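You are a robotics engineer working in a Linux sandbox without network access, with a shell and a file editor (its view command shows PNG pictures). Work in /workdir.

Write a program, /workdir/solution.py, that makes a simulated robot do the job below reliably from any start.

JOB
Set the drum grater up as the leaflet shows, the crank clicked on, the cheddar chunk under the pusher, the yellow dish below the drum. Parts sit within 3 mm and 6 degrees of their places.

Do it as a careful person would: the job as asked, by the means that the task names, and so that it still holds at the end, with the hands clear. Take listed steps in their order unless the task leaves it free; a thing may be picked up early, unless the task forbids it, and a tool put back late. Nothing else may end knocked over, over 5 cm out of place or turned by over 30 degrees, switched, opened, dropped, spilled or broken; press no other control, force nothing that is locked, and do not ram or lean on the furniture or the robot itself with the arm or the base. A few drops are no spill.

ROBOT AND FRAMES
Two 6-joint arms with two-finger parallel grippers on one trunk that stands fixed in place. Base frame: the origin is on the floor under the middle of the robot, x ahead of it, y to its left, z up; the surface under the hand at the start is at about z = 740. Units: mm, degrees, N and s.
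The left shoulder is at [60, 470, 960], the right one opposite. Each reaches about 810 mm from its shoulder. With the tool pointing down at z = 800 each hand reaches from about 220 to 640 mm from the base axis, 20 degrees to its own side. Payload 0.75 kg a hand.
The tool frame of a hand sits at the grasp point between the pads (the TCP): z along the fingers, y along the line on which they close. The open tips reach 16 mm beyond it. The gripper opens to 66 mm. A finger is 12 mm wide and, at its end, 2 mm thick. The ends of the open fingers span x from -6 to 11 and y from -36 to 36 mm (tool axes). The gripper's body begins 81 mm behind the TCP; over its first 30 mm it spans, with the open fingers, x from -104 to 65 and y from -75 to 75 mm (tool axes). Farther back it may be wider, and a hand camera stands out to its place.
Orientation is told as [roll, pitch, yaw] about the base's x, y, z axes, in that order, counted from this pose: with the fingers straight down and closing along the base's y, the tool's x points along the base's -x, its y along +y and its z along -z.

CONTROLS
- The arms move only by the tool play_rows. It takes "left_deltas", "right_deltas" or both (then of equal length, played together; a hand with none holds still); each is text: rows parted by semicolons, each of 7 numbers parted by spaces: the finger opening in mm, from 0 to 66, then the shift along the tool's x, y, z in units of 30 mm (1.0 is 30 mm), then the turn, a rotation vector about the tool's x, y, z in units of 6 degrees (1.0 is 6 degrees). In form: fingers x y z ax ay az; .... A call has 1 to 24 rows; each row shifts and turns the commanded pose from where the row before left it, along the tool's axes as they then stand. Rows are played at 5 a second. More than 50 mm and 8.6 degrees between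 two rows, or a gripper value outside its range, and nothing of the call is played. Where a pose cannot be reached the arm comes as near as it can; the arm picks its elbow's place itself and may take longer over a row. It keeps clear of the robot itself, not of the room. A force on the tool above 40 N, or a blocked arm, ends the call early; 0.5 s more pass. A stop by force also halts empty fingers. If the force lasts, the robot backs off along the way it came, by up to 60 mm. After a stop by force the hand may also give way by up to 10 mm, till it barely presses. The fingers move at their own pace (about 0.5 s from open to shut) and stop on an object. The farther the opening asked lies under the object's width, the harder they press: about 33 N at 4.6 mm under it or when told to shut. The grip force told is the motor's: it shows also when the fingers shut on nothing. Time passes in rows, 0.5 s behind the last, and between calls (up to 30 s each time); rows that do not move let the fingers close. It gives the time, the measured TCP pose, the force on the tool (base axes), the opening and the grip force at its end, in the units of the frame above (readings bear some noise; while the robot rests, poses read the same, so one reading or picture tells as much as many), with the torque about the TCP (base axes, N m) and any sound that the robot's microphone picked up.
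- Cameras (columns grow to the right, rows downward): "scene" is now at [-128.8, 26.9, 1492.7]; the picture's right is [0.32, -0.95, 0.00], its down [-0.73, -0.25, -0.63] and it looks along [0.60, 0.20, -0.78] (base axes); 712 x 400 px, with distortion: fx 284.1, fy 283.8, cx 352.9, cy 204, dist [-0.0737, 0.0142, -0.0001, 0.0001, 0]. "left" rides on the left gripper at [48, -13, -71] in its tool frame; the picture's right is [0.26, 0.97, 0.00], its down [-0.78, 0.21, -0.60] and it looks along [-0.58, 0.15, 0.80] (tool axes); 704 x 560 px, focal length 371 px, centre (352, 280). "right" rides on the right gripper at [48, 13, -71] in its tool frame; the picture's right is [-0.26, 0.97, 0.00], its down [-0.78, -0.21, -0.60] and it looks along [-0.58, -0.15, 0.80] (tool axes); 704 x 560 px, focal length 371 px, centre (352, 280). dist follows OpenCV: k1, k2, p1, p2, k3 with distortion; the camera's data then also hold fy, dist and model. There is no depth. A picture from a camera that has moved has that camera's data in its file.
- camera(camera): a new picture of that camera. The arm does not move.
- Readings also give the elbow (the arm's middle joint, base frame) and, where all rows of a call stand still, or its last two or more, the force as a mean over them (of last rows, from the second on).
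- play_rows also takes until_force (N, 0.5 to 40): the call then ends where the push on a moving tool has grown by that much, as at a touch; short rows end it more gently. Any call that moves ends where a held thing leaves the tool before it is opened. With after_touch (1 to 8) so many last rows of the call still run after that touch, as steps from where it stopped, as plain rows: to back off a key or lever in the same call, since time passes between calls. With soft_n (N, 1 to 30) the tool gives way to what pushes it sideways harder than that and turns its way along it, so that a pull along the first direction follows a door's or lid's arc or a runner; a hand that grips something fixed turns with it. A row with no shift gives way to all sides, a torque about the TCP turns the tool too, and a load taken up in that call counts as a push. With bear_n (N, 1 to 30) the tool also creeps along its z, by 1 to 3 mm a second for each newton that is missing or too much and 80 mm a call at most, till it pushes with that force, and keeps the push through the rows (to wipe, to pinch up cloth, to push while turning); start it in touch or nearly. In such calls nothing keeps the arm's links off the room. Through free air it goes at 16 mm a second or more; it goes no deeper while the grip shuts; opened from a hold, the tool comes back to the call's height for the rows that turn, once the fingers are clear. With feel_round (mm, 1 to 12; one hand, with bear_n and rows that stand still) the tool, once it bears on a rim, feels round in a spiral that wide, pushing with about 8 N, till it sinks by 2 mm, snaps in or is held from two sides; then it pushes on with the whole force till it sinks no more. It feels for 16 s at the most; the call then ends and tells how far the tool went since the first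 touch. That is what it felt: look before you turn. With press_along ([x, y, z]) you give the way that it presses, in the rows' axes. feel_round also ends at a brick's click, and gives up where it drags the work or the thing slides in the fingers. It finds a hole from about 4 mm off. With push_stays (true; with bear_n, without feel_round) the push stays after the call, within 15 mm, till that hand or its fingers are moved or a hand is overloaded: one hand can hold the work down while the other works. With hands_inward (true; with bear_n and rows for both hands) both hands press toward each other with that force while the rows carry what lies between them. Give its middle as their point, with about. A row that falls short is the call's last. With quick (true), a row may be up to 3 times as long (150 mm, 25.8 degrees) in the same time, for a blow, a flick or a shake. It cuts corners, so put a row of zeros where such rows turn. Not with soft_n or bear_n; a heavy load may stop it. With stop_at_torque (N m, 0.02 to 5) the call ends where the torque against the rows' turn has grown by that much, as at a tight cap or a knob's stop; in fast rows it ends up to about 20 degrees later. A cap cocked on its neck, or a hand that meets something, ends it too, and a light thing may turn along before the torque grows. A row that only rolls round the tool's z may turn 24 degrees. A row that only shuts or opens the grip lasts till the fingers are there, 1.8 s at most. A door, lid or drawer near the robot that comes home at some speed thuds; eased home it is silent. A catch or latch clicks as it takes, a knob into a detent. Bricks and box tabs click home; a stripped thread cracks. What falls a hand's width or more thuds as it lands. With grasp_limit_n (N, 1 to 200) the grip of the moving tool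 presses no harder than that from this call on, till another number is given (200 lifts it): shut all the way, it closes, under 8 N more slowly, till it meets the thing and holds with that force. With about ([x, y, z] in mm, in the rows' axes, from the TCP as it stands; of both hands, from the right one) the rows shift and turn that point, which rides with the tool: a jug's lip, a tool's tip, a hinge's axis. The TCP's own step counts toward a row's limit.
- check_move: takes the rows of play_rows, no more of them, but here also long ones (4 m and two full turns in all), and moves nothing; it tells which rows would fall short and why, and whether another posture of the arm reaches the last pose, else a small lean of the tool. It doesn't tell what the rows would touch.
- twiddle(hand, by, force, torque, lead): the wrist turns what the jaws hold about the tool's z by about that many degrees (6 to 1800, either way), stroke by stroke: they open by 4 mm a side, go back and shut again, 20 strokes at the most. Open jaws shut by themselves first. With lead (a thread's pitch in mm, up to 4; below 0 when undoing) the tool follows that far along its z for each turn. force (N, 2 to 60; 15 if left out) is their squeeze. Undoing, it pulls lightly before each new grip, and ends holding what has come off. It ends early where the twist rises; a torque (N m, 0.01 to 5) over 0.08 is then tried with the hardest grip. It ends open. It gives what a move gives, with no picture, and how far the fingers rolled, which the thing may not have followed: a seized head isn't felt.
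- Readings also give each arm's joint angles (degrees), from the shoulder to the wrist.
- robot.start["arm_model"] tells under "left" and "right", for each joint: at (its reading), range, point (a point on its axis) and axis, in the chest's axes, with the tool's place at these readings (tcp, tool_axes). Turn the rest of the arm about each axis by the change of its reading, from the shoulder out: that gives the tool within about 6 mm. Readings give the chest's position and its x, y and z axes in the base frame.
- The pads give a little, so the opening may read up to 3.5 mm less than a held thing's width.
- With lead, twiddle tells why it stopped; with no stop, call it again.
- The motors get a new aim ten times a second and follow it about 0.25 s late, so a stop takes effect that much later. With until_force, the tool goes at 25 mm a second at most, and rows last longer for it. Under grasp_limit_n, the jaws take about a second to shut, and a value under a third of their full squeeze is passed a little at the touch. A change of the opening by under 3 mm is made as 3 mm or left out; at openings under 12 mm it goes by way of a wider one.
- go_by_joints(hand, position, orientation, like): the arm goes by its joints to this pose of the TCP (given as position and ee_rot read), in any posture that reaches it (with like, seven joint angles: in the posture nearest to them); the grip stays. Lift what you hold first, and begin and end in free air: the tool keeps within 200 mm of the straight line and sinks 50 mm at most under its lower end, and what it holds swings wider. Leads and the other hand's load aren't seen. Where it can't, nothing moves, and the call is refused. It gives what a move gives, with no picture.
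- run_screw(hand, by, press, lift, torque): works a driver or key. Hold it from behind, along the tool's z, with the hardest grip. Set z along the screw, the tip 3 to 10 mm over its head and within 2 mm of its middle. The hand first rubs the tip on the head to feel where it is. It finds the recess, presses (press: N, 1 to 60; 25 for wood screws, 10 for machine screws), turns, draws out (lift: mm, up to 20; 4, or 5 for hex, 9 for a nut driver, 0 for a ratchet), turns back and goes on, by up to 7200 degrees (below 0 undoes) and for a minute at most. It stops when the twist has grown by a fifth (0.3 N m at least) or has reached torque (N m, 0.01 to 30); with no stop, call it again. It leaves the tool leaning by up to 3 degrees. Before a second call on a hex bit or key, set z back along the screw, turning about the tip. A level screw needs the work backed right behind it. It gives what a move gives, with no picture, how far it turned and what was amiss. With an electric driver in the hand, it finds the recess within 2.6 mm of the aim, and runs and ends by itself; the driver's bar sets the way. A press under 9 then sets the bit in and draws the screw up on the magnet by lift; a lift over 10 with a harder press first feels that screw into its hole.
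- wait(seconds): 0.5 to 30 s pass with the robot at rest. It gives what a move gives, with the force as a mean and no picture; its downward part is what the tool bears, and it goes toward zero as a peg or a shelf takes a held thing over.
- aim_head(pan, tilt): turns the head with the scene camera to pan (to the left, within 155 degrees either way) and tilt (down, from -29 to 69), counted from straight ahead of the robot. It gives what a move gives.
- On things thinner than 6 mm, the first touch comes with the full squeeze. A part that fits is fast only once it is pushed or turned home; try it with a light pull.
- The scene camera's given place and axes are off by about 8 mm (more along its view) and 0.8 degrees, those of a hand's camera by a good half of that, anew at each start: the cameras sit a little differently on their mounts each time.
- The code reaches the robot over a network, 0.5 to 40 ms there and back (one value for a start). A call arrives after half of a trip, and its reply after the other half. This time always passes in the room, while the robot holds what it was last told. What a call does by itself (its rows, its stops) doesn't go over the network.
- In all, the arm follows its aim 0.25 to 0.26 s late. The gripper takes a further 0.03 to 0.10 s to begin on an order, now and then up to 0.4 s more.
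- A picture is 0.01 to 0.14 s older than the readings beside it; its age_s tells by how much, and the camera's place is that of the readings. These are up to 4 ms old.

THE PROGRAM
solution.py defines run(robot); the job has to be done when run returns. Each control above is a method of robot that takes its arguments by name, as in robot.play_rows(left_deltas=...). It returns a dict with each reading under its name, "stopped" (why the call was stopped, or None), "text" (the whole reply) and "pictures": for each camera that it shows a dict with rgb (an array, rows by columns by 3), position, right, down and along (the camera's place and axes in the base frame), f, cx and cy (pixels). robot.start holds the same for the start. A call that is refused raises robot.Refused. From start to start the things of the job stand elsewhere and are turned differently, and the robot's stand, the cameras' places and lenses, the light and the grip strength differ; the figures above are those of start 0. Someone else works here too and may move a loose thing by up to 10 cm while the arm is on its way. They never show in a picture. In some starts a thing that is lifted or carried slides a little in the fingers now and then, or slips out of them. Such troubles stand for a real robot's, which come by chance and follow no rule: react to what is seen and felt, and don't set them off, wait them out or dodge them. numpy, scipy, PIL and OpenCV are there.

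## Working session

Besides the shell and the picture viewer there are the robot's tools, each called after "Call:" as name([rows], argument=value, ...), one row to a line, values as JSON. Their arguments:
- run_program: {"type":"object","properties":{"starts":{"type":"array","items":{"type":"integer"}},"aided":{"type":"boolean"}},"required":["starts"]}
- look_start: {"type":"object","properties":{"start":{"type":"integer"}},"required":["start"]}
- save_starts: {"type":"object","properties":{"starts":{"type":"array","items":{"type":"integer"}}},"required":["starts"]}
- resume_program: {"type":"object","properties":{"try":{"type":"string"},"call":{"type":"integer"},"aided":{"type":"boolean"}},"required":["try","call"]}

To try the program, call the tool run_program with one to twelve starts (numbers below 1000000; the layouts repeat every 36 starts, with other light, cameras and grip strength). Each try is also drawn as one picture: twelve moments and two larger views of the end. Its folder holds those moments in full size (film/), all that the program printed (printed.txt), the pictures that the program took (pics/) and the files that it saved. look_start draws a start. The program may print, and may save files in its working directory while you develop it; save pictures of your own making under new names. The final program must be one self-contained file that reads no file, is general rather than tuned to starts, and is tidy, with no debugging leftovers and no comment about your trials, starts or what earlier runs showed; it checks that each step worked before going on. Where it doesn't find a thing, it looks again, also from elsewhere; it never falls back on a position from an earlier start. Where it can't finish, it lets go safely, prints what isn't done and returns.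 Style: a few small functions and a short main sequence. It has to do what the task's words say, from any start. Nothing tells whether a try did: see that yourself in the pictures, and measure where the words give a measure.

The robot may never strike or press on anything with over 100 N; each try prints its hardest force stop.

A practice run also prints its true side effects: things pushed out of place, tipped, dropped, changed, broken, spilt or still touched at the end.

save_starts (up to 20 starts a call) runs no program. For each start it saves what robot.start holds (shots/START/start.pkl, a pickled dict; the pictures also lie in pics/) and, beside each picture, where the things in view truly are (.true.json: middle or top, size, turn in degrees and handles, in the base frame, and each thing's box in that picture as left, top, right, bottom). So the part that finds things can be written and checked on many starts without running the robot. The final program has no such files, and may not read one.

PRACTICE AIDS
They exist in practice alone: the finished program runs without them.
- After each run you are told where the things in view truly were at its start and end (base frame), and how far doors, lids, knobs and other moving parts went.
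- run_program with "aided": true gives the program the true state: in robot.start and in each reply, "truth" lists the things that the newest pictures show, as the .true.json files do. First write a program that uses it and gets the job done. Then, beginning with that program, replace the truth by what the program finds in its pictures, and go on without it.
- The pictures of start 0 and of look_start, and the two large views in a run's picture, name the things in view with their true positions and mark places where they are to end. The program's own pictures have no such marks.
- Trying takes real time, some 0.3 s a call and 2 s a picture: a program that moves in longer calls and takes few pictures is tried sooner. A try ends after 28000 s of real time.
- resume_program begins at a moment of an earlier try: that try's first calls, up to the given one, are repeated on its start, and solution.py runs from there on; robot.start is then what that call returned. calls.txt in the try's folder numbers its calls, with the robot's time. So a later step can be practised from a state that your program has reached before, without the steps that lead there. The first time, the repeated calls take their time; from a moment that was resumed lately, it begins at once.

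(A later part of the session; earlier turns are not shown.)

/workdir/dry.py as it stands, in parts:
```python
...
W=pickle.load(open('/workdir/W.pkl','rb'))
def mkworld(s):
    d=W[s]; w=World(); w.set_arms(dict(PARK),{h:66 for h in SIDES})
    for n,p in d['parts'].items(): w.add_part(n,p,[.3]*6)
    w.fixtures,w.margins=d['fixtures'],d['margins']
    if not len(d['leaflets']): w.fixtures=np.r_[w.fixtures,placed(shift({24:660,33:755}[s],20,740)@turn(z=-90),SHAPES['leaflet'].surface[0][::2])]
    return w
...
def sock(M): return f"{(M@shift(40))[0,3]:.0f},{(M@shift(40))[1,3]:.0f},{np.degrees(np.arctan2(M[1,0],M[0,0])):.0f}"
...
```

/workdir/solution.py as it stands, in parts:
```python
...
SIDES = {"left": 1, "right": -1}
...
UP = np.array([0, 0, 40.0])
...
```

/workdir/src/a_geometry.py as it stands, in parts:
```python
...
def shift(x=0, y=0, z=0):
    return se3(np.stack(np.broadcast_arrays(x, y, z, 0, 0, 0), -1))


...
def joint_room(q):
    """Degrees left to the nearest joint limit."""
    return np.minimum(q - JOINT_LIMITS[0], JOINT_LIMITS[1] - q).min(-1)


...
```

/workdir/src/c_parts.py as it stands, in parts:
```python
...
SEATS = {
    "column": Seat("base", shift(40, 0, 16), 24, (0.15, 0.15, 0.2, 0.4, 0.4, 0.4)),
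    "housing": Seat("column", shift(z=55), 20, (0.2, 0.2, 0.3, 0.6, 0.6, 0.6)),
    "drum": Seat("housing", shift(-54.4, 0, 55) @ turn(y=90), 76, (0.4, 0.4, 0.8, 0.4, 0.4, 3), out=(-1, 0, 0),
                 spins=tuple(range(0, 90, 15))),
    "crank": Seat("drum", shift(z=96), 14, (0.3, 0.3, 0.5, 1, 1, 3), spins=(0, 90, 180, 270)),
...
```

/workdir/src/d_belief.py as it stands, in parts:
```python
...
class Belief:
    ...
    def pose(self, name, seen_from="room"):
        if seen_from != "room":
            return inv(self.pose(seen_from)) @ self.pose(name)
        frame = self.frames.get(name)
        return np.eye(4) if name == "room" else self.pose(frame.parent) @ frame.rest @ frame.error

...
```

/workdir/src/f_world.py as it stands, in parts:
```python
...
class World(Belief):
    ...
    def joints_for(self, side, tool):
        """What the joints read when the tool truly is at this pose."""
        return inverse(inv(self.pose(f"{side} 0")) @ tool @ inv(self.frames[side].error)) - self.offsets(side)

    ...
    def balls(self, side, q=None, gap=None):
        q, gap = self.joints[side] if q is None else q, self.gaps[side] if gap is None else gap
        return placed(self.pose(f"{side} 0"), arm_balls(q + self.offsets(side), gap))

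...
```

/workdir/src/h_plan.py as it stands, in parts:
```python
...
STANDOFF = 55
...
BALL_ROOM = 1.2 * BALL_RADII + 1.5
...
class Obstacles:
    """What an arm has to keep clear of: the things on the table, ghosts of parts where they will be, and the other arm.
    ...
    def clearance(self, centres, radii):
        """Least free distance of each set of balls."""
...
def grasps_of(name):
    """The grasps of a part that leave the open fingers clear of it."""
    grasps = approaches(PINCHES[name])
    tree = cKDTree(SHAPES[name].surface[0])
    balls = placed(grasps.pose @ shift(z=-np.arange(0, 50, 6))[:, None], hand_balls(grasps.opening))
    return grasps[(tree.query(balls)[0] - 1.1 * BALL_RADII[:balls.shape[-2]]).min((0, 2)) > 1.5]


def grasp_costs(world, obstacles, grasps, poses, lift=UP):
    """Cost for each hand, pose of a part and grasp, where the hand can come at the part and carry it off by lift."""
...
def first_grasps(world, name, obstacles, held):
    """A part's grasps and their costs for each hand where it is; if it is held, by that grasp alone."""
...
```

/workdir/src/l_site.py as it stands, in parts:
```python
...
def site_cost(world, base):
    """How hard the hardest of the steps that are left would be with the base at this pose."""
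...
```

```bash
cd /workdir && cat src/k_skills.py src/l_site.py src/m_steps.py
```

```text
# --------------------------------------------------------------------------------------------------------------- skills

GRIP = {"cheddar": 4}
SEEN = 0.45


def look(rig, camera, *first):
    """Takes a picture and fits all parts to it; gives the quality of each fit."""
    picture = rig.picture(camera)
    return {name: rig.world.track(name, picture) for name in dict.fromkeys([*first, *rig.world.parts])}


def watch(rig, side, points, *names, unlike=(), sweep=()):
    """Looks at some points with a free hand, from other sides too, till it has made out the named parts."""
    unlike, missing = list(unlike), set(names)
    rig.arms[side].opening = OPEN
    for _ in range(3):
        rig.travel(side, viewpoint(rig.world, side, points, 150, unlike, sweep))
        fits = look(rig, side, *names)
        missing -= {name for name in names if (fits[name] or 0) >= SEEN}
        if not missing:
            return
        unlike.append(rig.world.sight(side, points))
    raise Trouble(f"cannot make out the {' and the '.join(missing)}")


def read_turn(rig, name, points, unlike):
    """Looks closely at the points that tell a part's look-alike poses apart, till one of these leads clearly."""
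    world, pictures, unlike = rig.world, [], list(unlike)
    side = "left" if points[:, 1].mean() + 3 * (points[:, 1].mean() - world.points(name, 100)[:, 1].mean()) > 0 else "right"
    park(rig, other(side))
    for _ in range(3):
        watch(rig, side, points, name, unlike=unlike)
        pictures.append(rig.newest)
        if world.best_turn(name, pictures) > 15:
            return
        unlike.append(world.sight(side, points))


def pinch(rig, name, side, grasp, force=None):
    """Comes at a part and shuts the fingers on it."""
    world = rig.world
    rig.arms[side].opening = grasp.opening
    rig.travel(side, world.joints_for(side, world.pose(name) @ grasp.pose @ shift(z=-STANDOFF)))
    if name in world.loose:
        world.set_down(name)
    for distance in (22, 8):
        quality = look(rig, side, name)[name]
        if quality is not None and quality < SEEN - 0.05:
            raise Trouble(f"the {name} is not where it was")
        rig.grasps[side] = grasp
        rig.slide(side, world.pose(name) @ grasp.pose @ shift(z=-distance))
    rig.settle(side, world.pose(name) @ grasp.pose, 1.5, 3)
    rig.grip(side, 0, grasp_limit_n=force or GRIP.get(name, 200))
    if not -6 < world.gaps[side] - grasp.width < 3:
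        raise Trouble(f"the fingers missed the {name}")


def withdraw(rig, side):
    rig.grip(side, rig.grasps.pop(side).opening)
    rig.slide(side, rig.world.pose(side) @ shift(z=-STANDOFF))


def check_hold(rig, side):
    """Finds out how a part now sits in the fingers; gives whether that is still much as before."""
    world, name = rig.world, rig.world.held_by(side)
    before, picture = world.pose(side, name) @ PADS, rig.picture(side)
    if world.gaps[side] > rig.grasps[side].width - 7:
        for slide in (1, 4, 8):
            trial = deepcopy(world)
            trial.loosen(name, [slide, 0.2, slide, 0.5, 2.5 * slide, 0.5], world.pose(side) @ PADS)
            quality = trial.track(name, picture)
            if quality is None or quality > 0.56 - 0.015 * slide:
                world.adopt(trial)
                return max(apart(world.pose(side, name) @ PADS, before)) < 5
        if world.gaps[side] > 5:
            raise Trouble(f"cannot see how the {name} sits in the fingers")
    world.forget(name)
    raise Trouble(f"the {name} slipped out")


def pick(rig, name, side, grasp):
    world, lift = rig.world, rig.world.way_out(name)
    park(rig, other(side))
    pinch(rig, name, side, grasp)
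    world.take(name, side, grasp)
    rig.slide(side, shift(*lift) @ world.pose(side))
    check_hold(rig, side)


def carry(rig, side, pose):
    """Brings the held part to a pose; gives whether it has stayed put in the fingers."""
    rig.travel(side, rig.world.joints_for(side, rig.world.tool_for(side, pose)))
    return check_hold(rig, side)


def put_down(rig, side, pose):
    world, name = rig.world, rig.world.held_by(side)
    if not carry(rig, side, shift(*UP) @ pose):
        raise Trouble(f"the {name} slid in the fingers")
    rig.slide(side, world.tool_for(side, shift(z=7) @ pose))
    rig.slide(side, world.tool_for(side, shift(z=-1) @ pose), 3, free=False)
    world.set_down(name)
    withdraw(rig, side)
    look(rig, side, name)


def set_aside(rig, name, ghosts):
    """Puts a part, held or not, where it is out of the way and easy to take."""
    held = rig.held(name)
    move = plan_aside(rig.world, name, ghosts, held)
    if not held:
        pick(rig, name, move.side, move.grasp)
    put_down(rig, move.side, move.pose)


def fetch(rig, name, sides=SIDES):
    """Brings a part before its seat with one of these hands, taking it anew on the table as often as needed."""
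    world, seat = rig.world, SEATS[name]
    poses = seat_poses(name, seat)
    for _ in range(8):
        host, held = world.pose(seat.host), rig.held(name)
        off = apart((host @ poses)[:, None], stack_on(world.pose("base"))[name] @ SYMMETRIES[name])[1].min(1)
        costs = np.minimum(off / 5, 2) + np.array([[0 if side in sides else np.inf] for side in SIDES])
        move = plan_transfer(world, name, host @ poses, host[:3, :3] @ seat.entry, costs, held)
        if not held:
            pick(rig, name, move.side, move.grasp)
        if move.index >= len(poses):
            put_down(rig, move.side, move.pose)
        elif carry(rig, move.side, world.pose(seat.host) @ shift(*seat.entry) @ poses[move.index]):
            return Fitting(rig, name, move.side, replace(seat, pose=poses[move.index]))
    raise Trouble(f"cannot get a good hold of the {name}")


@dataclass
class Fitting:
    """A part in a hand, on its way into its seat."""
    rig: Rig
    name: str
    side: str
    seat: Seat

    def tool(self, gap, aside=0):
        """Where the tool is when the part is that far out of its seat."""
        world, seat = self.rig.world, self.seat
        offsets = np.multiply.outer(gap, seat.out) + aside
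        return world.tool_for(self.side, world.pose(seat.host) @ shift(*offsets.T) @ seat.pose)

    def gap(self):
        return (self.rig.world.pose(self.name, self.seat.host) - self.seat.pose)[:3, 3] @ self.seat.out

    def mouth(self):
        """Points on the part and on its host where the two are nearest."""
        ours, theirs = (self.rig.world.points(name, 1500) for name in (self.name, self.seat.host))
        distances = cdist(ours, theirs)
        return np.r_[ours[np.argsort(distances.min(1))[:60]], theirs[np.argsort(distances.min(0))[:60]]]

    def line_up(self):
        """Holds the part just short of its seat and looks at both with both hands."""
        rig, names = self.rig, (self.seat.host, self.name)
        rig.slide(self.side, self.tool(self.seat.depth + 9))
        points, home = self.mouth(), self.tool(0)
        watch(rig, other(self.side), points, *names, unlike=[rig.world.sight(self.side, points)],
              sweep=[home, home @ shift(z=-STANDOFF)])
        look(rig, self.side, *names)

    def pressing(self, force):
        """The force with which the hand presses the part toward its seat, and the point where it acts."""
        world, seat = self.rig.world, self.seat
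        host = world.pose(seat.host)
        tip = world.pose(self.name, self.side) @ shift(z=110 * (self.name == "drum"))
        return {"force": -force * host[:3, :3] @ seat.out, "point": tip[:3, 3]}

    def stroke(self, end, force):
        """Moves the part in to this gap; with a force, it also presses on and circles a little."""
        rig, arm = self.rig, self.rig.arms[self.side]
        ramp = np.r_[np.zeros(4), np.linspace(0.3, 1, 5), np.ones(6)] if force else np.zeros(4)
        gaps = np.interp(np.arange(len(ramp)), [-1, 3], [self.gap(), end])
        phase = RANDOM.uniform(0, 7) + 1.2 * np.arange(len(ramp))
        circle = np.c_[np.cos(phase), np.sin(phase), 0 * phase] @ self.seat.pose[:3, :3].T * 1.6 * ramp[:, None]
        path = rig.world.joints_for(self.side, self.tool(np.r_[gaps, end, end], np.r_[circle, np.zeros((2, 3))]))
        rows = [arm.row(q, **self.pressing(force * share)) for q, share in zip(path, np.r_[ramp, ramp[-2:]])]
        rig.play({self.side: rows + [arm.row(path[-1], True, **self.pressing(force / 2))]})

    def work_in(self):
        """Goes in stroke by stroke till the part is home or stuck; gives the gap that is left."""
        self.rig.slide(self.side, self.tool(self.seat.depth + 2.5), 2.5)
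        force = 0
        while (before := self.gap()) > 1:
            self.stroke(max(before - 5, -1), force)
            gained = before - self.gap()
            if force and gained < 1:
                break
            force = 5 if gained < 3 else 0
        check_hold(self.rig, self.side)
        return self.gap()

    def draw_out(self):
        self.rig.slide(self.side, self.tool(self.seat.depth + 9), 3, free=False)
        self.rig.world.shake()

    def insert(self, within=2.5):
        """Works the part in; where it catches, draws it out and takes a new look."""
        rig, helper = self.rig, other(self.side)
        for attempt in range(6):
            if self.work_in() < within:
                return
            self.draw_out()
            if attempt % 2 and helper not in rig.grasps:
                self.line_up()
            else:
                for camera in (helper, self.side):
                    look(rig, camera, self.seat.host, self.name)
        raise Trouble(f"the {self.name} does not go in")

    def let_go(self):
        self.rig.world.shake()
        self.rig.world.seat(self.name, self.seat if len(self.seat.spins) > 1 else SEATS[self.name])
        withdraw(self.rig, self.side)


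def check_seat(rig, name, side):
    """Sees, with the other hand and with the one that has let it go, that a part sits in its seat."""
    world, host = rig.world, SEATS[name].host
    world.loosen(name, [0, 0, 4, 0, 0, 0])
    fits = [look(rig, camera, host, name)[name] or 0 for camera in (other(side), side)]
    if max(fits) < SEEN + 0.1:
        watch(rig, side, world.points(name, 100), host, name)
    if not world.sits(name):
        raise Trouble(f"the {name} does not sit right")


# ----------------------------------------------------------------------------------------------------------------- site

FOOTPRINT = SHAPES["base"].corners[SHAPES["base"].corners[:, 2] == 0]


def shaft_side(base):
    """The hand on whose side the drum's shaft will stand out."""
    return "left" if base[1, 0] > 0 else "right"


def ghosts_before(name, base):
    """The parts that the grater consists of when it is this part's turn."""
    stack = list(stack_on(base).items())
    return stack[:[part for part, _ in stack].index(name)]


def site_cost(world, base):
    """How hard the hardest of the steps that are left would be with the base at this pose."""
    stack, worst, shaft = stack_on(base), 0, list(SIDES).index(shaft_side(base))
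    for name in world.undone:
        grasps, entry = grasps_of(name), stack[SEATS[name].host][:3, :3] @ SEATS[name].entry
        obstacles = Obstacles(world, world.parts, ghosts=ghosts_before(name, base))
        costs = grasp_costs(world, obstacles, grasps[grasps.seats], stack[name][None], entry).min((1, 2))
        worst = max(worst, {"crank": costs[shaft], "drum": costs[1 - shaft]}.get(name, costs.min()))
    return worst


def choose_way(world):
    """Poses that lead the base by a short way to a site where both hands can work well; just its own if that will do."""
    now = world.pose("base")
    if site_cost(world, now) < 2.5:
        return now[None]
    yaw, shares = np.degrees(np.arctan2(now[1, 0], now[0, 0])), np.linspace(0, 1, 9)
    fixtures, ways = cKDTree(world.fixtures), []
    parts = {name: cKDTree(world.points(name, 200)[:, :2]) for name in world.loose}
    for x, y, heading in grid([400, 425, 450, 475], [-40, -10, 20, 50], [-105, -90, -75, 75, 90, 105]):
        step = (shift(x, y) @ turn(z=heading) @ shift(-40) - now)[:2, 3]
        swing = (heading - yaw + 180) % 360 - 180
        for power in (1, 2.5):
            way = shift(*np.outer(step, 1 - (1 - shares) ** power)) @ now @ turn(z=swing * shares ** power)
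            feet = placed(way, FOOTPRINT)
            room = np.minimum(fixtures.query(feet)[0], world.margins[top_cells(feet)]).min(1)
            if room.min() >= min(20, room[0] - 1):
                met = sum(tree.query(feet[..., :2])[0].min() < 25 for tree in parts.values())
                ways.append((norm(step) / 100 + abs(swing) / 60 + met + abs(abs(heading) - 90) / 40, way))
    tried = []
    for _, way in sorted(ways, key=lambda entry: entry[0])[:24]:
        tried.append((site_cost(world, way[-1]), way))
        if tried[-1][0] < 1.8:
            break
    return min(tried, key=lambda entry: entry[0], default=(0, now[None]))[1]


def in_the_way(world, name, way):
    """Whether a part lies where the base passes or the grater grows, or will be hard to reach behind that."""
    ghosts = ghosts_before(name, way[-1])
    swept = np.concatenate([placed(pose, SHAPES[part].surface[0][:1500]) for part, pose in ghosts[1:] + [("base", at) for at in way]])
    if len(way) > 1 and cKDTree(swept).query(world.points(name, 300))[0].min() < 20:
        return True
    now, later = (first_grasps(world, name, obstacles, None)[1].min()
                  for obstacles in (Obstacles(world, [name]), Obstacles(world, world.parts, ghosts=ghosts)))
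    return later > now + 1.5


def drag(rig, way):
    """Pinches the base by its socket and leads it over the table, as far along the way as one hold allows."""
    world, grasps = rig.world, grasps_of("base")
    grasps = grasps[np.isfinite(grasp_costs(world, Obstacles(world, ["base"]), grasps, way[:1])).any((0, 1))]
    stops = np.arange(1, len(way))
    move = plan_guide(world, "base", grasps, way[np.minimum(np.arange(len(way)), stops[:, None])], -1.5 * stops)
    park(rig, other(move.side))
    pinch(rig, "base", move.side, move.grasp)
    world.take("base", move.side, move.grasp)
    tools = world.tool_for(move.side, way[:stops[move.index] + 1])
    rig.follow(move.side, spaced(world.joints_for(move.side, tools), 0.25))
    release_base(rig, move.side)
    watch(rig, move.side, world.points("base", 100), "base")


def release_base(rig, side):
    rig.follow(side, [rig.world.joints[side]])
    rig.world.attach("base", "room")
    rig.world.loosen("base", [4, 4, 4, 4, 4, 8])
    rig.world.stand("base")
    withdraw(rig, side)


def make_room(rig, ghosts, names):
    """Sets aside the first of these parts that a hand can take; gives its name."""
    for name in names:
        with suppress(Stuck):
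            set_aside(rig, name, ghosts)
            return name
    raise Stuck("cannot make room")


def neighbours(world, places, but=()):
    """The loose parts near some places, the nearest first."""
    distances = {name: cdist(world.points(name, 50), places).min() for name in world.loose if name not in but}
    return [name for name in sorted(distances, key=distances.get) if distances[name] < 170]


def prepare(rig):
    """Brings the base to a good site, and the parts that would be in the way or out of reach to better places."""
    world, way, moved = rig.world, choose_way(rig.world), []
    for _ in range(20):
        ghosts = [*stack_on(way[-1]).items(), *(("base", pose) for pose in way)]
        blockers = [name for name in world.loose if name not in moved and in_the_way(world, name, way)]
        if not blockers and len(way) == 1:
            return
        try:
            if blockers:
                moved.append(make_room(rig, ghosts, blockers))
            else:
                drag(rig, way)
                way, moved = choose_way(world), []
        except Stuck:
            places = [world.points(name, 50).mean(0) for name in blockers or ["base"]]
            moved.append(make_room(rig, ghosts, neighbours(world, places, moved + blockers)))
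    raise Trouble("cannot bring the base to a good site")


# ---------------------------------------------------------------------------------------------------------------- steps

KNOB = shift(68.2, 0, 37)
HANGING = SEATS["drum"].pose @ SEATS["crank"].pose


def fit(rig, name):
    fitting = fetch(rig, name)
    fitting.line_up()
    fitting.insert()
    fitting.let_go()
    check_seat(rig, name, fitting.side)


def fit_housing(rig, name):
    """Makes sure which end of the housing is the open one, and sets it on the column."""
    housing = rig.world.pose(name)
    ends = placed(housing, grid([-41, 41], np.arange(-18, 19, 6), np.arange(37, 74, 6)))
    read_turn(rig, name, ends, housing[:3, 1:3].T)
    fit(rig, name)


def hold_drum(rig, busy):
    """Pinches the drum's rim with the hand that is not busy, and pushes the drum home."""
    world, grasps = rig.world, grasps_of("drum")
    move = plan_guide(world, "drum", grasps[grasps.seats], world.pose("drum")[None, None], np.zeros(1), busy)
    seat = world.nearest_seat("drum")
    pinch(rig, "drum", move.side, move.grasp)
    world.take("drum", move.side, move.grasp)
    fitting = Fitting(rig, "drum", move.side, seat)
    fitting.stroke(-1, 4)
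    return fitting


def press_together(rig, *fittings):
    """Presses the crank and the drum toward each other, harder and harder, till the crank clicks."""
    postures = rig.world.joints

    def ramp(forces):
        rig.play({fitting.side: [rig.arms[fitting.side].row(postures[fitting.side], True, **fitting.pressing(force))
                                 for force in forces] for fitting in fittings})

    for force in range(8, 33, 6):
        ramp([force - 4, force - 2, force, force, force])
        if rig.clicked:
            break
    ramp(np.linspace(force, 0, 5))
    if not rig.clicked:
        raise Trouble("the crank did not click")


def click_crank(rig, name):
    """Sets the crank on the drum's shaft and presses it home against the other hand."""
    world = rig.world
    drum = world.pose("drum")
    read_turn(rig, "drum", placed(drum, grid([-5, 0, 5], [-5, 0, 5], [111])), drum[:3, :2].T)
    crank = fetch(rig, name, [shaft_side(world.pose("base"))])
    crank.line_up()
    drum = hold_drum(rig, crank.side)
    look(rig, crank.side, "housing", "drum", name)
    rig.clicked = False
    crank.insert(within=6)
    press_together(rig, crank, drum)
    crank.let_go()
    drum.let_go()
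    check_seat(rig, name, crank.side)


def crank_angle(world):
    """How far the crank is from hanging straight down."""
    turned = inv(HANGING) @ world.pose("crank", "housing")
    return np.degrees(np.arctan2(turned[1, 0], turned[0, 0]))


def turn_crank(rig):
    """Leads the knob round, loosely held, till the crank hangs down."""
    world, angle = rig.world, crank_angle(rig.world)

    def knob_at(angles):
        return world.pose("housing") @ HANGING @ turn(z=angles) @ KNOB @ turn(z=-angles)

    grasps = approaches(round_pinches(np.eye(4), 22, 7))
    ways = np.linspace([angle, angle - 360 * np.sign(angle)], 0, 7).T
    move = plan_guide(world, "crank", grasps[grasps.pose[:, 2, 2] < -0.4], knob_at(ways), abs(ways[:, 0]) / 30)
    side, start = move.side, ways[move.index, 0]
    park(rig, other(side))
    pinch(rig, "crank", side, replace(move.grasp, pose=world.pose("room", "crank") @ knob_at(angle) @ move.grasp.pose), 5)
    rig.follow(side, world.joints_for(side, knob_at(np.linspace(start, 0, int(abs(start) / 4) + 3)) @ move.grasp.pose), False)
    world.frames["drum"].rest = world.frames["drum"].rest @ turn(z=-angle)
    world.shake()
    withdraw(rig, side)
    watch(rig, side, world.points("crank", 100), "housing", "crank")


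STEPS = {"housing": fit_housing, "crank": click_crank}


def empty_hand(rig, side):
    """Lets go of what a hand holds: in its seat if it is home, else on the table."""
    world, name = rig.world, rig.world.held_by(side)
    if name is None:
        return withdraw(rig, side)
    if name == "base":
        return release_base(rig, side)
    with suppress(Trouble):
        check_hold(rig, side)
    if world.held_by(side) is None:
        return withdraw(rig, side)
    fitting = Fitting(rig, name, side, world.nearest_seat(name))
    if apart(fitting.tool(fitting.gap()), world.pose(side))[0] < 10:
        if fitting.gap() < 2.5 and (name != "crank" or rig.clicked):
            return fitting.let_go()
        if fitting.gap() < fitting.seat.depth + 9:
            fitting.draw_out()
    set_aside(rig, name, stack_on(world.pose("base")).items())


def empty_hands(rig):
    for side in sorted(rig.grasps, key=lambda side: rig.world.held_by(side) != "drum"):
        empty_hand(rig, side)
        park(rig, side)


def assemble(rig):
    """Takes the leaflet's steps that are left, in their order."""
    world = rig.world
    for _ in range(24):
        if world.sits("crank") and abs(crank_angle(world)) > 3:
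            turn_crank(rig)
        elif not world.undone:
            return
        else:
            name = world.undone[0]
            try:
                STEPS.get(name, fit)(rig, name)
            except Stuck:
                empty_hands(rig)
                stack = stack_on(world.pose("base"))
                places = [world.points(name, 50).mean(0), stack[name][:3, 3]]
                make_room(rig, stack.items(), neighbours(world, places, [name]) + [name] * (name in world.loose))
    raise Trouble("the steps do not come to an end")
```

```bash
cd /workdir && cat dry.py mkworlds.py lib.py dev/common.py dev/exp.py build.sh say.py show.py
```

```text
# offline dry run: python3 dry.py layouts...
from lib import *
import traceback
W=pickle.load(open('/workdir/W.pkl','rb'))
def mkworld(s):
    d=W[s]; w=World(); w.set_arms(dict(PARK),{h:66 for h in SIDES})
    for n,p in d['parts'].items(): w.add_part(n,p,[.3]*6)
    w.fixtures,w.margins=d['fixtures'],d['margins']
    if not len(d['leaflets']): w.fixtures=np.r_[w.fixtures,placed(shift({24:660,33:755}[s],20,740)@turn(z=-90),SHAPES['leaflet'].surface[0][::2])]
    return w
class Fake(Rig):
    def __init__(s,w): s.world=w; s.grasps={}; s.clicked=False; s.arms={h:Arm(w.joints[h]) for h in SIDES}; s.newest=None; s.calls=0; s.rows=0
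    def play(s,rows,**o):
        s.calls+=1; s.rows+=len(next(iter(rows.values())))
        s.world.set_arms({h:s.arms[h].goal for h in rows},{h:(s.arms[h].opening or s.grasps[h].width) for h in rows}); s.clicked|=len(rows)==2
    def picture(s,c,shot=None): s.calls+=1
World.track=lambda *a,**k: .9
World.best_turn=lambda *a: 99
G=sys.modules['lib'].__dict__; LOG=[]
def wrap(n,f):
    g=G[n]
    def h(*a,**k):
        try: r=g(*a,**k)
        except Trouble as e: LOG.append(f'!{n}({e})' if n in('fetch','drag','turn_crank','hold_drum') else ''); raise
        LOG.append(f(r,*a,**k)); return r
    G[n]=h
def sock(M): return f"{(M@shift(40))[0,3]:.0f},{(M@shift(40))[1,3]:.0f},{np.degrees(np.arctan2(M[1,0],M[0,0])):.0f}"
wrap('pick',lambda r,rig,n,h,g: n[:3]+h[0].upper()); wrap('set_aside',lambda *a:'>'); wrap('drag',lambda r,rig,w:f"DRAG({sock(rig.world.pose('base'))})"); wrap('turn_crank',lambda *a:'TURN'); wrap('fetch',lambda *a:''); wrap('hold_drum',lambda *a:'')
if __name__=='__main__':
  for s in map(int,sys.argv[1:]):
    LOG.clear(); rig=Fake(mkworld(s)); t=time.time(); s0=sock(rig.world.pose('base'))
    try: prepare(rig); LOG.append('|'); assemble(rig); res='ok'
    except Trouble as e: res=f'FAIL {e} @'+'/'.join(f.name for f in traceback.extract_tb(e.__traceback__)[1:] if f.name!='h')
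    print(s,s0,res,' '.join(filter(None,LOG)).replace(' >','>'),f'calls {rig.calls} {time.time()-t:.0f}s',flush=True)
# offline worlds for the 36 layouts: true parts, leaflets and table edges from the start's scene picture
from lib import *
W={}
for s in range(36):
    st=pickle.load(open(f'shots/{s}/start.pkl','rb')); w=World(); w.set_arms(*rq(st)); sh=st['pictures']['scene']
    w.frames['scene camera'].rest=campose(sh); pic=Picture('scene camera',sh,w.joints,w.gaps); th=layout(s)
    for n,t in th.items():
        if n in NAMES: w.add_part(NAMES[n],truthpose(t),[.5]*6); w.stand(NAMES[n])
    P={n:w.pose(n) for n in w.parts}
    for n in w.parts: w.track(n,pic)
    S=Survey(w,[pic]); S.find_leaflets(); S.map_table(); v,eye=S.eyes()[0]
    X=placed(eye,TOP); y=(pic.read(v.tints,3,pic.project(X))>.9)&v.shows(X)&(TOP[:,1]>300)&(TOP[:,0]<740)&S.vacant(TOP,20)
    if 'dish' in P: y&=norm(TOP-P['dish'][:3,3]-[25,15,0],axis=1)>80
    if 'cheddar' in P: y&=norm(TOP-P['cheddar'][:3,3],axis=1)>80
    F=[w.fixtures,TOP[y]+[0,0,12]]
    if 'cinnamon tin' in th: F.append(grid(np.arange(-30,31,6),np.arange(-21,22,6),[748,756,764])+[*th['cinnamon tin']['centre'][:2],0])
    W[s]=dict(parts=P,fixtures=np.concatenate(F),margins=w.margins,leaflets=S.leaflets); m=w.margins.reshape(len(TOP_X),-1)
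    print(s,len(P),S.leaflets[:,:2,3].round().astype(int).tolist(),'front',TOP_X[np.argmax(m[:,85]>0)],'right',TOP_Y[np.argmax(m[45]>0)],end='; ')
pickle.dump(W,open('W.pkl','wb'))
import glob,time,pickle,json,sys,os
for _f in sorted(glob.glob('/workdir/src/[a-y]_*.py')): exec(compile(open(_f).read(),_f,'exec'))
np.set_printoptions(precision=2,suppress=True,linewidth=200)
NAMES={'grater base':'base','grater housing':'housing','shredding drum':'drum','grater column':'column','cheddar chunk':'cheddar','food pusher':'pusher','feed chute':'chute','yellow dish':'dish','grater crank':'crank'}
def truthpose(t):
    n=NAMES[t['name']]; c=np.array(t['centre'])
    if n=='crank': return shift(*c)@turn(z=t['yaw'])@turn(x=t['tilt'])@shift(-33.5,0,-23)
    return shift(c[0],c[1],740)@turn(z=t['yaw'])
def rtool(r,h):
    M=shift(*r[h+'_position']); M[:3,:3]=Rotation.from_euler('xyz',r[h+'_ee_rot'],degrees=True).as_matrix()@np.diag([-1.,1,-1]); return M
def rq(r): return {h:inverse(inv(SHOULDERS[h])@rtool(r,h)) for h in SIDES},{h:r[h+'_finger_gap'] for h in SIDES}
def campose(p): return axes(p['right'],p['down'],p['along'],p['position'])
def draw(world,pic,names=None,sc=1,rot=False):
    im=cv2.resize(pic.rgb[...,::-1].copy(),None,fx=sc,fy=sc,interpolation=cv2.INTER_CUBIC)
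    for n in names or world.parts:
        v=world.pose(n,pic.camera); p,d=world.edges_in(pic,n,v,250)
        for u in pic.project(placed(v,p)): cv2.circle(im,tuple(np.round(((u+.5)*sc-.5)*16).astype(int)),12,(255,0,255),-1,cv2.LINE_AA,4)
    return im[::-1,::-1].copy() if rot else im
def layout(s):
    th={}
    for c in ('scene','left','right'):
        for t in json.load(open(f'/workdir/shots/{s}/pics/000_{c}.true.json'))['things']: th[t['name']]=t
    return th
def unsnap(w,s):
    w.__dict__.update({k:(v.copy() if hasattr(v,'copy') else v) for k,v in s.items()}); w.frames={n:Frame(*f) for n,f in s['frames'].items()}; return w
def rundir(r): return glob.glob(f'/workdir/runs/{r}*')[-1] if '/' not in r else r
def loadlog(r): return pickle.load(open(rundir(r)+'/log.pkl','rb'))
def loadpic(r,L,k):
    p=L['pics'][k]; w=unsnap(World(),p['world']); rgb=cv2.imread(picfile(r,L,k))[...,::-1].copy()
    pic=Picture(p['camera']+' camera',dict(p['shot'],rgb=rgb),w.joints,w.gaps); pic.n=p['n']; return w,pic
def sheet(ims,cols,out='/workdir/v/a.png'):
    H=max(i.shape[0] for i in ims);W=max(i.shape[1] for i in ims);rows=-(-len(ims)//cols); o=np.zeros((H*rows,W*cols,3),np.uint8)
    for k,i in enumerate(ims): o[k//cols*H:k//cols*H+i.shape[0],k%cols*W:k%cols*W+i.shape[1]]=i
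    cv2.imwrite(out,o)
def picfile(r,L,k):
    p=L['pics'][k]
    if p['n']==0: return f"{rundir(r)}/pics/000_{p['camera']}.png"
    F=sorted([f for f in glob.glob(rundir(r)+'/pics/*.png') if not f.split('/')[-1].startswith('000')],key=lambda f:int(f.split('/')[-1].split('_')[0]))
    return F[k-len(L['pics'])]
def survey(r,n=9):
    """fresh world (mounts calibrated) + overview pictures + truth of a logged run"""
    L=loadlog(r); w=World(); pics=[]
    for k in range(n):
        p=L['pics'][k]; s=p['world']; rgb=cv2.imread(picfile(r,L,k))[...,::-1].copy(); w.set_arms(s['joints'],s['gaps'])
        pic=Picture(p['camera']+' camera',dict(p['shot'],rgb=rgb),w.joints,w.gaps); pic.n=p['n']
        if p['camera']=='scene': w.frames['scene camera'].rest=campose(p['shot'])
        if p['n']==0: w.calibrate_mount(p['camera'],pic)
        else: pics.append(pic)
    return w,pics,layout(int(rundir(r).split('start')[-1])%36),L
SURVEYS=['010_start36','010_start37','010_start38','011_start51','011_start54','011_start59']
def calibrated(r):
    w,pics,th,L=survey(r)
    for n,t in th.items():
        if n in NAMES: w.add_part(NAMES[n],truthpose(t),[1]*6); w.stand(NAMES[n])
    for p in pics:
        w.set_arms(p.joints,p.gaps)
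        for n in w.parts: w.track(n,p)
    return w,pics,th,L
# ===== DEV =====
import pickle, time, traceback, sys
np.set_printoptions(precision=2,suppress=True,linewidth=200)
NAMES={'grater base':'base','grater housing':'housing','shredding drum':'drum','grater column':'column','cheddar chunk':'cheddar','food pusher':'pusher','feed chute':'chute','yellow dish':'dish','grater crank':'crank'}
def truthpose(t):
    n=NAMES[t['name']]; c=np.array(t['centre'])
    if n=='crank': return shift(*c)@turn(z=t['yaw'])@turn(x=t['tilt'])@shift(-33.5,0,-23)
    return shift(c[0],c[1],740)@turn(z=t['yaw'])
LOG=dict(calls=[],pics=[],tracks=[],marks=[],truth={})
def snap(w): return dict({k:(v.copy() if hasattr(v,'copy') else v) for k,v in w.__dict__.items() if k not in('frames','fixtures','seen')},frames={n:(f.parent,f.slot,f.rest.copy(),f.error.copy()) for n,f in w.frames.items()})
def unsnap(w,s):
    w.__dict__.update({k:(v.copy() if hasattr(v,'copy') else v) for k,v in s.items()}); w.frames={n:Frame(*f) for n,f in s['frames'].items()}; return w
class Spy:
    def __init__(s,robot): s.r=robot; s.start=robot.start; s.Refused=robot.Refused; s.n=0; s.note(robot.start)
    def note(s,r):
        for t in r.get('truth') or []: LOG['truth'][t['name']]=t
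    def __getattr__(s,name):
        def call(**kw):
            s.n+=1; r=getattr(s.r,name)(**kw); s.note(r)
            LOG['calls'].append((s.n,name,kw,{k:v for k,v in r.items() if k!='pictures'}))
            if r.get('pictures'): s.shot={c:{k:v for k,v in p.items() if k!='rgb'} for c,p in r['pictures'].items()}
            return r
        return call
_picture=Rig.picture
def picture(self,camera,shot=None):
    p=_picture(self,camera,shot); p.n=self.robot.n if shot is None else 0
    LOG['pics'].append(dict(n=p.n,camera=camera,shot=self.robot.shot[camera] if shot is None else {k:v for k,v in shot.items() if k!='rgb'},world=snap(self.world))); p.k=len(LOG['pics'])-1
    return p
Rig.picture=picture
_track=World.track
def track(self,name,pic,*a,**k):
    q=_track(self,name,pic,*a,**k); LOG['tracks'].append((pic.k,name,q,self.pose(name,pic.camera))); return q
World.track=track
def mark(rig,label):
    LOG['marks'].append(dict(label=label,n=rig.robot.n,world=snap(rig.world),fixtures=rig.world.fixtures,arms={h:dict(a.__dict__) for h,a in rig.arms.items()}))
    print(f"[{rig.robot.n} t={rig.reply['t']:.0f}] {label}")
def restore(rig,run,label):
    m=[m for m in pickle.load(open(f'/workdir/runs/{run}/log.pkl','rb'))['marks'] if m['label']==label or m['n']==label][-1]
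    unsnap(rig.world,m['world']); rig.world.fixtures=m['fixtures']
    for h in SIDES: rig.arms[h].__dict__.update(m['arms'][h])
    rig.robot.n=m['n']
def run(robot):
    spy=Spy(robot)
    try: dev(spy)
    except Exception: traceback.print_exc(file=sys.stdout)
    finally: pickle.dump(LOG,open('log.pkl','wb'))
def setup(robot):
    rig=Rig(robot); w=rig.world; keep_high(w)
    for h in SIDES: w.calibrate_mount(h,rig.picture(h,robot.start['pictures'][h]))
    pics=overview(rig); now=(w.joints,w.gaps)
    for n,t in LOG['truth'].items():
        if n in NAMES: w.add_part(NAMES[n],truthpose(t),[2,2,2,2,2,2]); w.stand(NAMES[n])
    for p in pics:
        w.set_arms(p.joints,p.gaps)
        for n in w.parts: w.track(n,p)
    w.set_arms(*now)
    w.fixtures=grid(690,np.arange(-400,500,8),TABLE+np.arange(0,280,8))
    w.table_spots=grid(np.arange(320,540,20),np.arange(-160,200,20),TABLE)
    mark(rig,'surveyed'); return rig
def resume(robot,run,label):
    rig=Rig(robot); restore(rig,run,label); return rig
def refind(rig,n):
    rig.picture('scene'); t=[t for k,t in LOG['truth'].items() if NAMES.get(k)==n][0]; rig.world.add_part(n,truthpose(t),[2]*6); rig.world.stand(n)
def f1(a): return ' '.join(f'{x:.1f}' for x in np.ravel(a))
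def trace(owner,name,after):
    f=owner[name] if isinstance(owner,dict) else getattr(owner,name)
    def g(*a,**k):
        r=f(*a,**k); after(r,*a,**k); return r
    if isinstance(owner,dict): owner[name]=g
    else: setattr(owner,name,g)
def say(*a): print(*a); LOG.setdefault('say',[]).append(' '.join(map(str,a)))
def hush(*a): LOG.setdefault('say',[]).append(' '.join(map(str,a)))
G=globals()
def tiltof(M): return np.degrees(np.arccos(-M[2,2])).round()
trace(G,'plan_transfer',lambda T,w,n,*a,**k: hush('plan',n,T.side,T.goal,'tilt',tiltof(w.pose(n)@T.grasp.pose),tiltof(T.pose@T.grasp.pose),'w',T.grasp.width,f1(T.grasp.pose[:3,3])))
trace(G,'check_hold',lambda r,rig,n,h,g: hush(f' [{rig.robot.n}] hold',n,f'{rig.world.gaps[h]:.1f} q{LOG["tracks"][-1][2] or 0:.2f}',f1(log6(inv(PADS)@rig.world.pose(n,h)@g.pose@PADS))))
def seatoff(f): return f1(log6(inv(f.seat.pose)@f.rig.world.pose(f.name,f.seat.host)))
trace(Fitting,'stroke',lambda r,f,end,force: hush(f'  [{f.rig.robot.n}] stroke {end:.1f} F{force}:',seatoff(f),'|',f1(f.rig.reply[f.side+'_force'])))
trace(Fitting,'line_up',lambda r,f: hush(f' [{f.rig.robot.n}] lined',seatoff(f),'sd',f1(np.sqrt(np.diag(f.rig.world.relative(f.name,f.seat.host)[2])))))
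trace(G,'check_seat',lambda r,rig,n,s,c: hush(f' [{rig.robot.n}] seated',n,f1(log6(inv(s.pose)@rig.world.pose(n,s.host)))))
def steps(rig,names):
    S={'pushed':lambda: push_drum(rig),'crank':lambda: click_crank(rig),'turned':lambda: turn_crank(rig)}
    for n in names.split():
        for k in range(2):
            try: S.get(n,lambda: fit(rig,n))(); break
            except Trouble as e:
                if 'not where' not in str(e) or k or n=='pushed': raise
                say(e); [park(rig,h) for h in SIDES]; refind(rig,n)
        mark(rig,n)
_play=Rig.play
def play(self,rows,**o):
    try: _play(self,rows,**o)
    finally:
        extra=[l for l in self.reply['text'].split('\n') if not l.startswith(('t:','left_','right_','chest','head','left joints','right joints'))]
        if extra or self.reply['stopped']: say(f'[{self.robot.n}]',self.reply['stopped'],'|'.join(extra)[:300])
Rig.play=play
#!/bin/bash
cd /workdir
if [ -z "$1" ]; then cat src/[a-z]_*.py > solution.py; else cat src/[a-z]_*.py dev/common.py dev/exp.py dev/$1.py > solution.py; fi
python3 -m py_compile solution.py && wc -l solution.py
import sys,pickle,glob
L=pickle.load(open(glob.glob(f'/workdir/runs/{sys.argv[1]}*')[-1]+'/log.pkl','rb'))
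S=L.get('say',[]); a=sys.argv[2:]
if a and a[0]=='-s': S=[s for s in S if 'stroke' not in s]; a=a[1:]
if a: S=S[slice(*[int(x) if x else None for x in a[0].split(':')])]
print('\n'.join(S))
# show.py run n1,n2,... [part to centre on|-] [size] [cols] [raw]
from lib import *
r=sys.argv[1]; L=loadlog(r); part=sys.argv[3] if len(sys.argv)>3 else '-'; size=int(sys.argv[4]) if len(sys.argv)>4 else 400; cols=int(sys.argv[5]) if len(sys.argv)>5 else 3
ns=[p['n'] for p in L['pics']]
if sys.argv[2]=='l':
    for k,p in enumerate(L['pics']): print(p['n'],p['camera'],' '.join(f'{n[:3]}{q:.2f}' for kk,n,q,_ in L['tracks'] if kk==k and q is not None))
    sys.exit()
a=sys.argv[2]; sel=[k for k,n in enumerate(ns) if (int(a.split('-')[0])<=n<=int(a.split('-')[1]) if '-' in a else n in list(map(int,a.split(','))))]
ims=[]
for k in sel:
    w,pic=loadpic(r,L,k); Q={}
    for kk,n,q,v in L['tracks']:
        if kk==k: w.add_part(n,w.pose(pic.camera)@v,[0]*6); Q[n]=q
    if part=='-': sc=size/560; im=draw(w,pic,None if len(sys.argv)<7 else [''][:0] or None,sc) if len(sys.argv)<7 else cv2.resize(pic.rgb[...,::-1].copy(),None,fx=sc,fy=sc); c=None
    else:
        P=placed(w.pose(part,pic.camera),SHAPES[part].centre[None])[0]; rad=SHAPES[part].radius*1.25*pic.f/max(P[2],80); sc=min(size/2/rad,4); c=pic.project(P)*sc
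        im=draw(w,pic,None,sc) if len(sys.argv)<7 else cv2.resize(pic.rgb[...,::-1].copy(),None,fx=sc,fy=sc,interpolation=cv2.INTER_CUBIC)
    up=w.pose(pic.camera)[2,:2]; ang=np.degrees(np.arctan2(up[0],-up[1]))
    if c is None: c=np.array(im.shape[1::-1])/2; ang=np.round(ang/180)*180; out=im.shape[1::-1]
    else: out=(size,size)
    M=cv2.getRotationMatrix2D(tuple(map(float,c)),float(ang),1); M[:,2]+=np.array(out)/2-c; im=cv2.warpAffine(im,M,out)
    cv2.putText(im,f"{pic.n} {pic.camera[0]} "+' '.join(f'{n[:3]}{q:.2f}' for n,q in Q.items() if q is not None and (part=='-' or n in(part,SEATS.get(part,SEATS['dish']).host))),(4,14),0,.45,(0,255,0),1,cv2.LINE_AA); ims.append(im)
sheet(ims,cols)
```

View /workdir/start0/pics/000_scene.png

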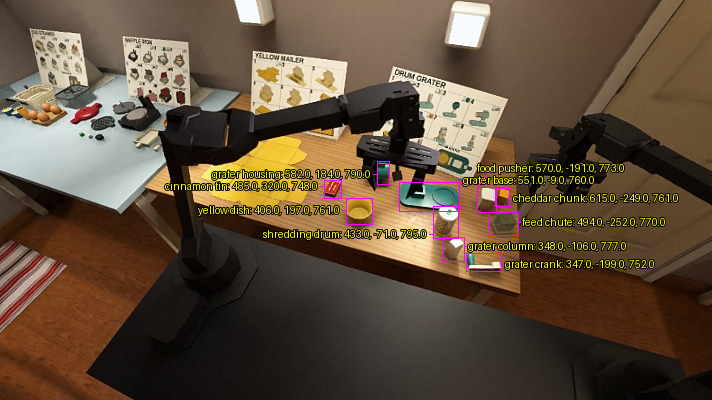

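```bash
cd /workdir && cat > t.py <<'E'
from dry import *
for s in range(36):
    w=mkworld(s); out=[]
    for n in SEATS:
        if n not in w.parts: out.append(n[:3]+'?'); continue
        c=first_grasps(w,n,Obstacles(w,[n]),None)[1].min()
        if c>2.5: 
            c2=first_grasps(w,n,Obstacles(w,w.parts),None)[1].min()
            out.append(f"{n[:3]}({w.pose(n)[0,3]:.0f},{w.pose(n)[1,3]:.0f}) {c:.1f}/{c2:.1f}")
    g=grasps_of('base'); cb=grasp_costs(w,Obstacles(w,['base']),g,w.pose('base')[None]).min(); cb2=grasp_costs(w,Obstacles(w,w.parts),g,w.pose('base')[None]).min()
    print(s,sock(w.pose('base')),f"site {site_cost(w,w.pose('base')):.1f} base {cb:.1f}/{cb2:.1f}",' '.join(out),flush=True)
E
OMP_NUM_THREADS=1 python3 t.py
```

```text
0 545,31,99 site 1.4 base inf/inf 
1 553,-62,-84 site 1.4 base inf/inf 
2 527,181,94 site inf base 0.0/0.0 che(574,-14) 2.8/2.8
3 516,48,-74 site inf base 0.1/0.1 col(622,83) inf/inf
4 321,-59,179 site 1.1 base 0.0/0.0 
5 557,-79,-115 site 2.2 base 1.3/1.3 hou(608,133) 4.3/2.3
6 586,40,-99 site 1.2 base inf/inf 
7 485,-20,-90 site 1.1 base 0.4/0.2 
8 574,-31,-78 site inf base inf/inf 
9 629,-6,0 site inf base inf/inf cra(645,-167) inf/inf
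10 529,55,14 site inf base 0.5/0.5 
11 493,74,-89 site 1.1 base 0.0/0.0 
12 529,89,-107 site 1.1 base 1.1/1.1 
13 502,42,-86 site 1.1 base 0.0/0.0 
14 471,-125,-110 site 1.5 base 0.0/0.0 
15 489,0,-89 site 1.1 base 0.1/0.1 cra(605,123) inf/inf
16 474,77,102 site 1.2 base 0.1/0.1 cra(551,233) inf/0.8
17 527,-1,-80 site 1.1 base 0.4/0.4 che(604,182) inf/0.6
18 464,8,-88 site 1.1 base 0.0/0.0 
19 485,30,-90 site 1.1 base 0.0/0.0 
20 501,8,-2 site inf base 0.2/0.2 
21 475,16,113 site 1.1 base 0.7/0.7 
22 531,37,97 site 1.2 base inf/1.6 
23 473,2,91 site 1.1 base 0.1/0.1 
24 486,33,-90 site 1.1 base 0.0/0.0 
25 511,-37,-86 site 1.2 base 0.7/0.7 
26 445,98,133 site 1.3 base 0.0/0.0 
27 535,-20,-90 site 1.2 base inf/inf col(653,2) inf/inf
28 619,157,25 site inf base 1.0/1.0 cra(570,-58) inf/inf
29 526,15,84 site 1.2 base 0.6/0.6 
30 485,-20,-90 site 1.1 base 0.4/0.2 col(577,-9) inf/inf
31 485,80,-90 site 1.1 base 0.0/0.0 
32 534,80,-91 site 1.3 base 0.1/0.1 
33 584,-103,-90 site 3.3 base inf/inf 
34 493,51,92 site 1.2 base 0.4/0.4 
35 417,73,164 site 2.3 base 0.0/0.0 
```

```bash
cd /workdir && cat > t.py <<'E'
from dry import *
for s,n in [(3,'column'),(9,'crank'),(15,'crank'),(16,'crank'),(27,'column'),(28,'crank'),(30,'column'),(0,'base'),(1,'base'),(6,'base'),(8,'base'),(9,'base'),(33,'base'),(2,'cheddar')]:
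    w=mkworld(s); P=w.pose(n); g=grasps_of(n); tools=P@g.pose; out=[]
    ob=Obstacles(w,w.parts)
    for h in SIDES:
        st=np.array([tools,tools@shift(z=-STANDOFF),shift(*UP)@tools]); q=w.joints_for(h,st)
        jr=joint_room(q).min(0); cl=np.array([ob.clearance(w.balls(h,qq,g.opening)[:,:-5],BALL_ROOM[:-5]) for qq in q]).min(0)
        ok=tools[:,2,2]<.1
        k=np.argmax(np.where(ok&(cl>0),jr,-99)); k2=np.argmax(np.where(ok&(jr>6),cl,-99))
        out.append(f"{h[0]} bestroom {jr[k]:.0f} (cl {cl[k]:.0f}) bestclear {cl[k2]:.0f} (room {jr[k2]:.0f})")
    print(s,n,P[:2,3].round(),'yaw',np.degrees(np.arctan2(P[1,0],P[0,0])).round(),'leaf',W[s]['leaflets'][:1,:2,3].round(),' | '.join(out))
E
OMP_NUM_THREADS=1 python3 t.py
```

```text
3 column [622.  83.] yaw -174.0 leaf [[689.  88.]] l bestroom 5 (cl 41) bestclear -158 (room -45) | r bestroom -8 (cl 34) bestclear -124 (room -41)
9 crank [ 645. -167.] yaw 88.0 leaf [[753.  32.]] l bestroom -11 (cl 3) bestclear -39 (room -28) | r bestroom -11 (cl 3) bestclear -82 (room -9)
15 crank [605. 123.] yaw -81.0 leaf [[680.  25.]] l bestroom -2 (cl 1) bestclear -2 (room 6) | r bestroom -11 (cl 3) bestclear 8 (room -27)
16 crank [551. 233.] yaw -4.0 leaf [[694.  41.]] l bestroom 18 (cl 1) bestclear 2 (room 6) | r bestroom -11 (cl 3) bestclear 16 (room -33)
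27 column [653.   2.] yaw 145.0 leaf [[715.  45.]] l bestroom -5 (cl 22) bestclear -134 (room -42) | r bestroom -5 (cl 12) bestclear -132 (room -42)
28 crank [570. -58.] yaw 115.0 leaf [[758. 181.]] l bestroom 4 (cl 1) bestclear -7 (room 7) | r bestroom -5 (cl 3) bestclear -82 (room -5)
30 column [577.  -9.] yaw -83.0 leaf [[709. 661.]] l bestroom -1 (cl 41) bestclear -151 (room -44) | r bestroom 5 (cl 41) bestclear -155 (room -44)
0 base [551.  -9.] yaw 99.0 leaf [[727.  56.]] l bestroom 3 (cl 21) bestclear 18 (room -9) | r bestroom -9 (cl 19) bestclear 19 (room -9)
1 base [549. -22.] yaw -84.0 leaf [[709.  -0.]] l bestroom -1 (cl 21) bestclear 18 (room -9) | r bestroom -2 (cl 21) bestclear 19 (room -9)
6 base [592.  80.] yaw -99.0 leaf [[710.  70.]] l bestroom -9 (cl 19) bestclear 19 (room -9) | r bestroom -9 (cl 17) bestclear 17 (room -9)
8 base [566.   8.] yaw -78.0 leaf [[683.  11.]] l bestroom 4 (cl 21) bestclear 18 (room -9) | r bestroom -9 (cl 18) bestclear 18 (room -9)
9 base [589.  -6.] yaw 0.0 leaf [[753.  32.]] l bestroom -9 (cl 18) bestclear 18 (room -9) | r bestroom -8 (cl 21) bestclear 18 (room -9)
33 base [584. -63.] yaw -90.0 leaf [] l bestroom -9 (cl 17) bestclear 17 (room -9) | r bestroom -0 (cl 21) bestclear 19 (room -9)
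2 cheddar [574. -14.] yaw -144.0 leaf [[707. 712.]] l bestroom 7 (cl 23) bestclear 23 (room 7) | r bestroom 3 (cl 22) bestclear -162 (room -45)
```

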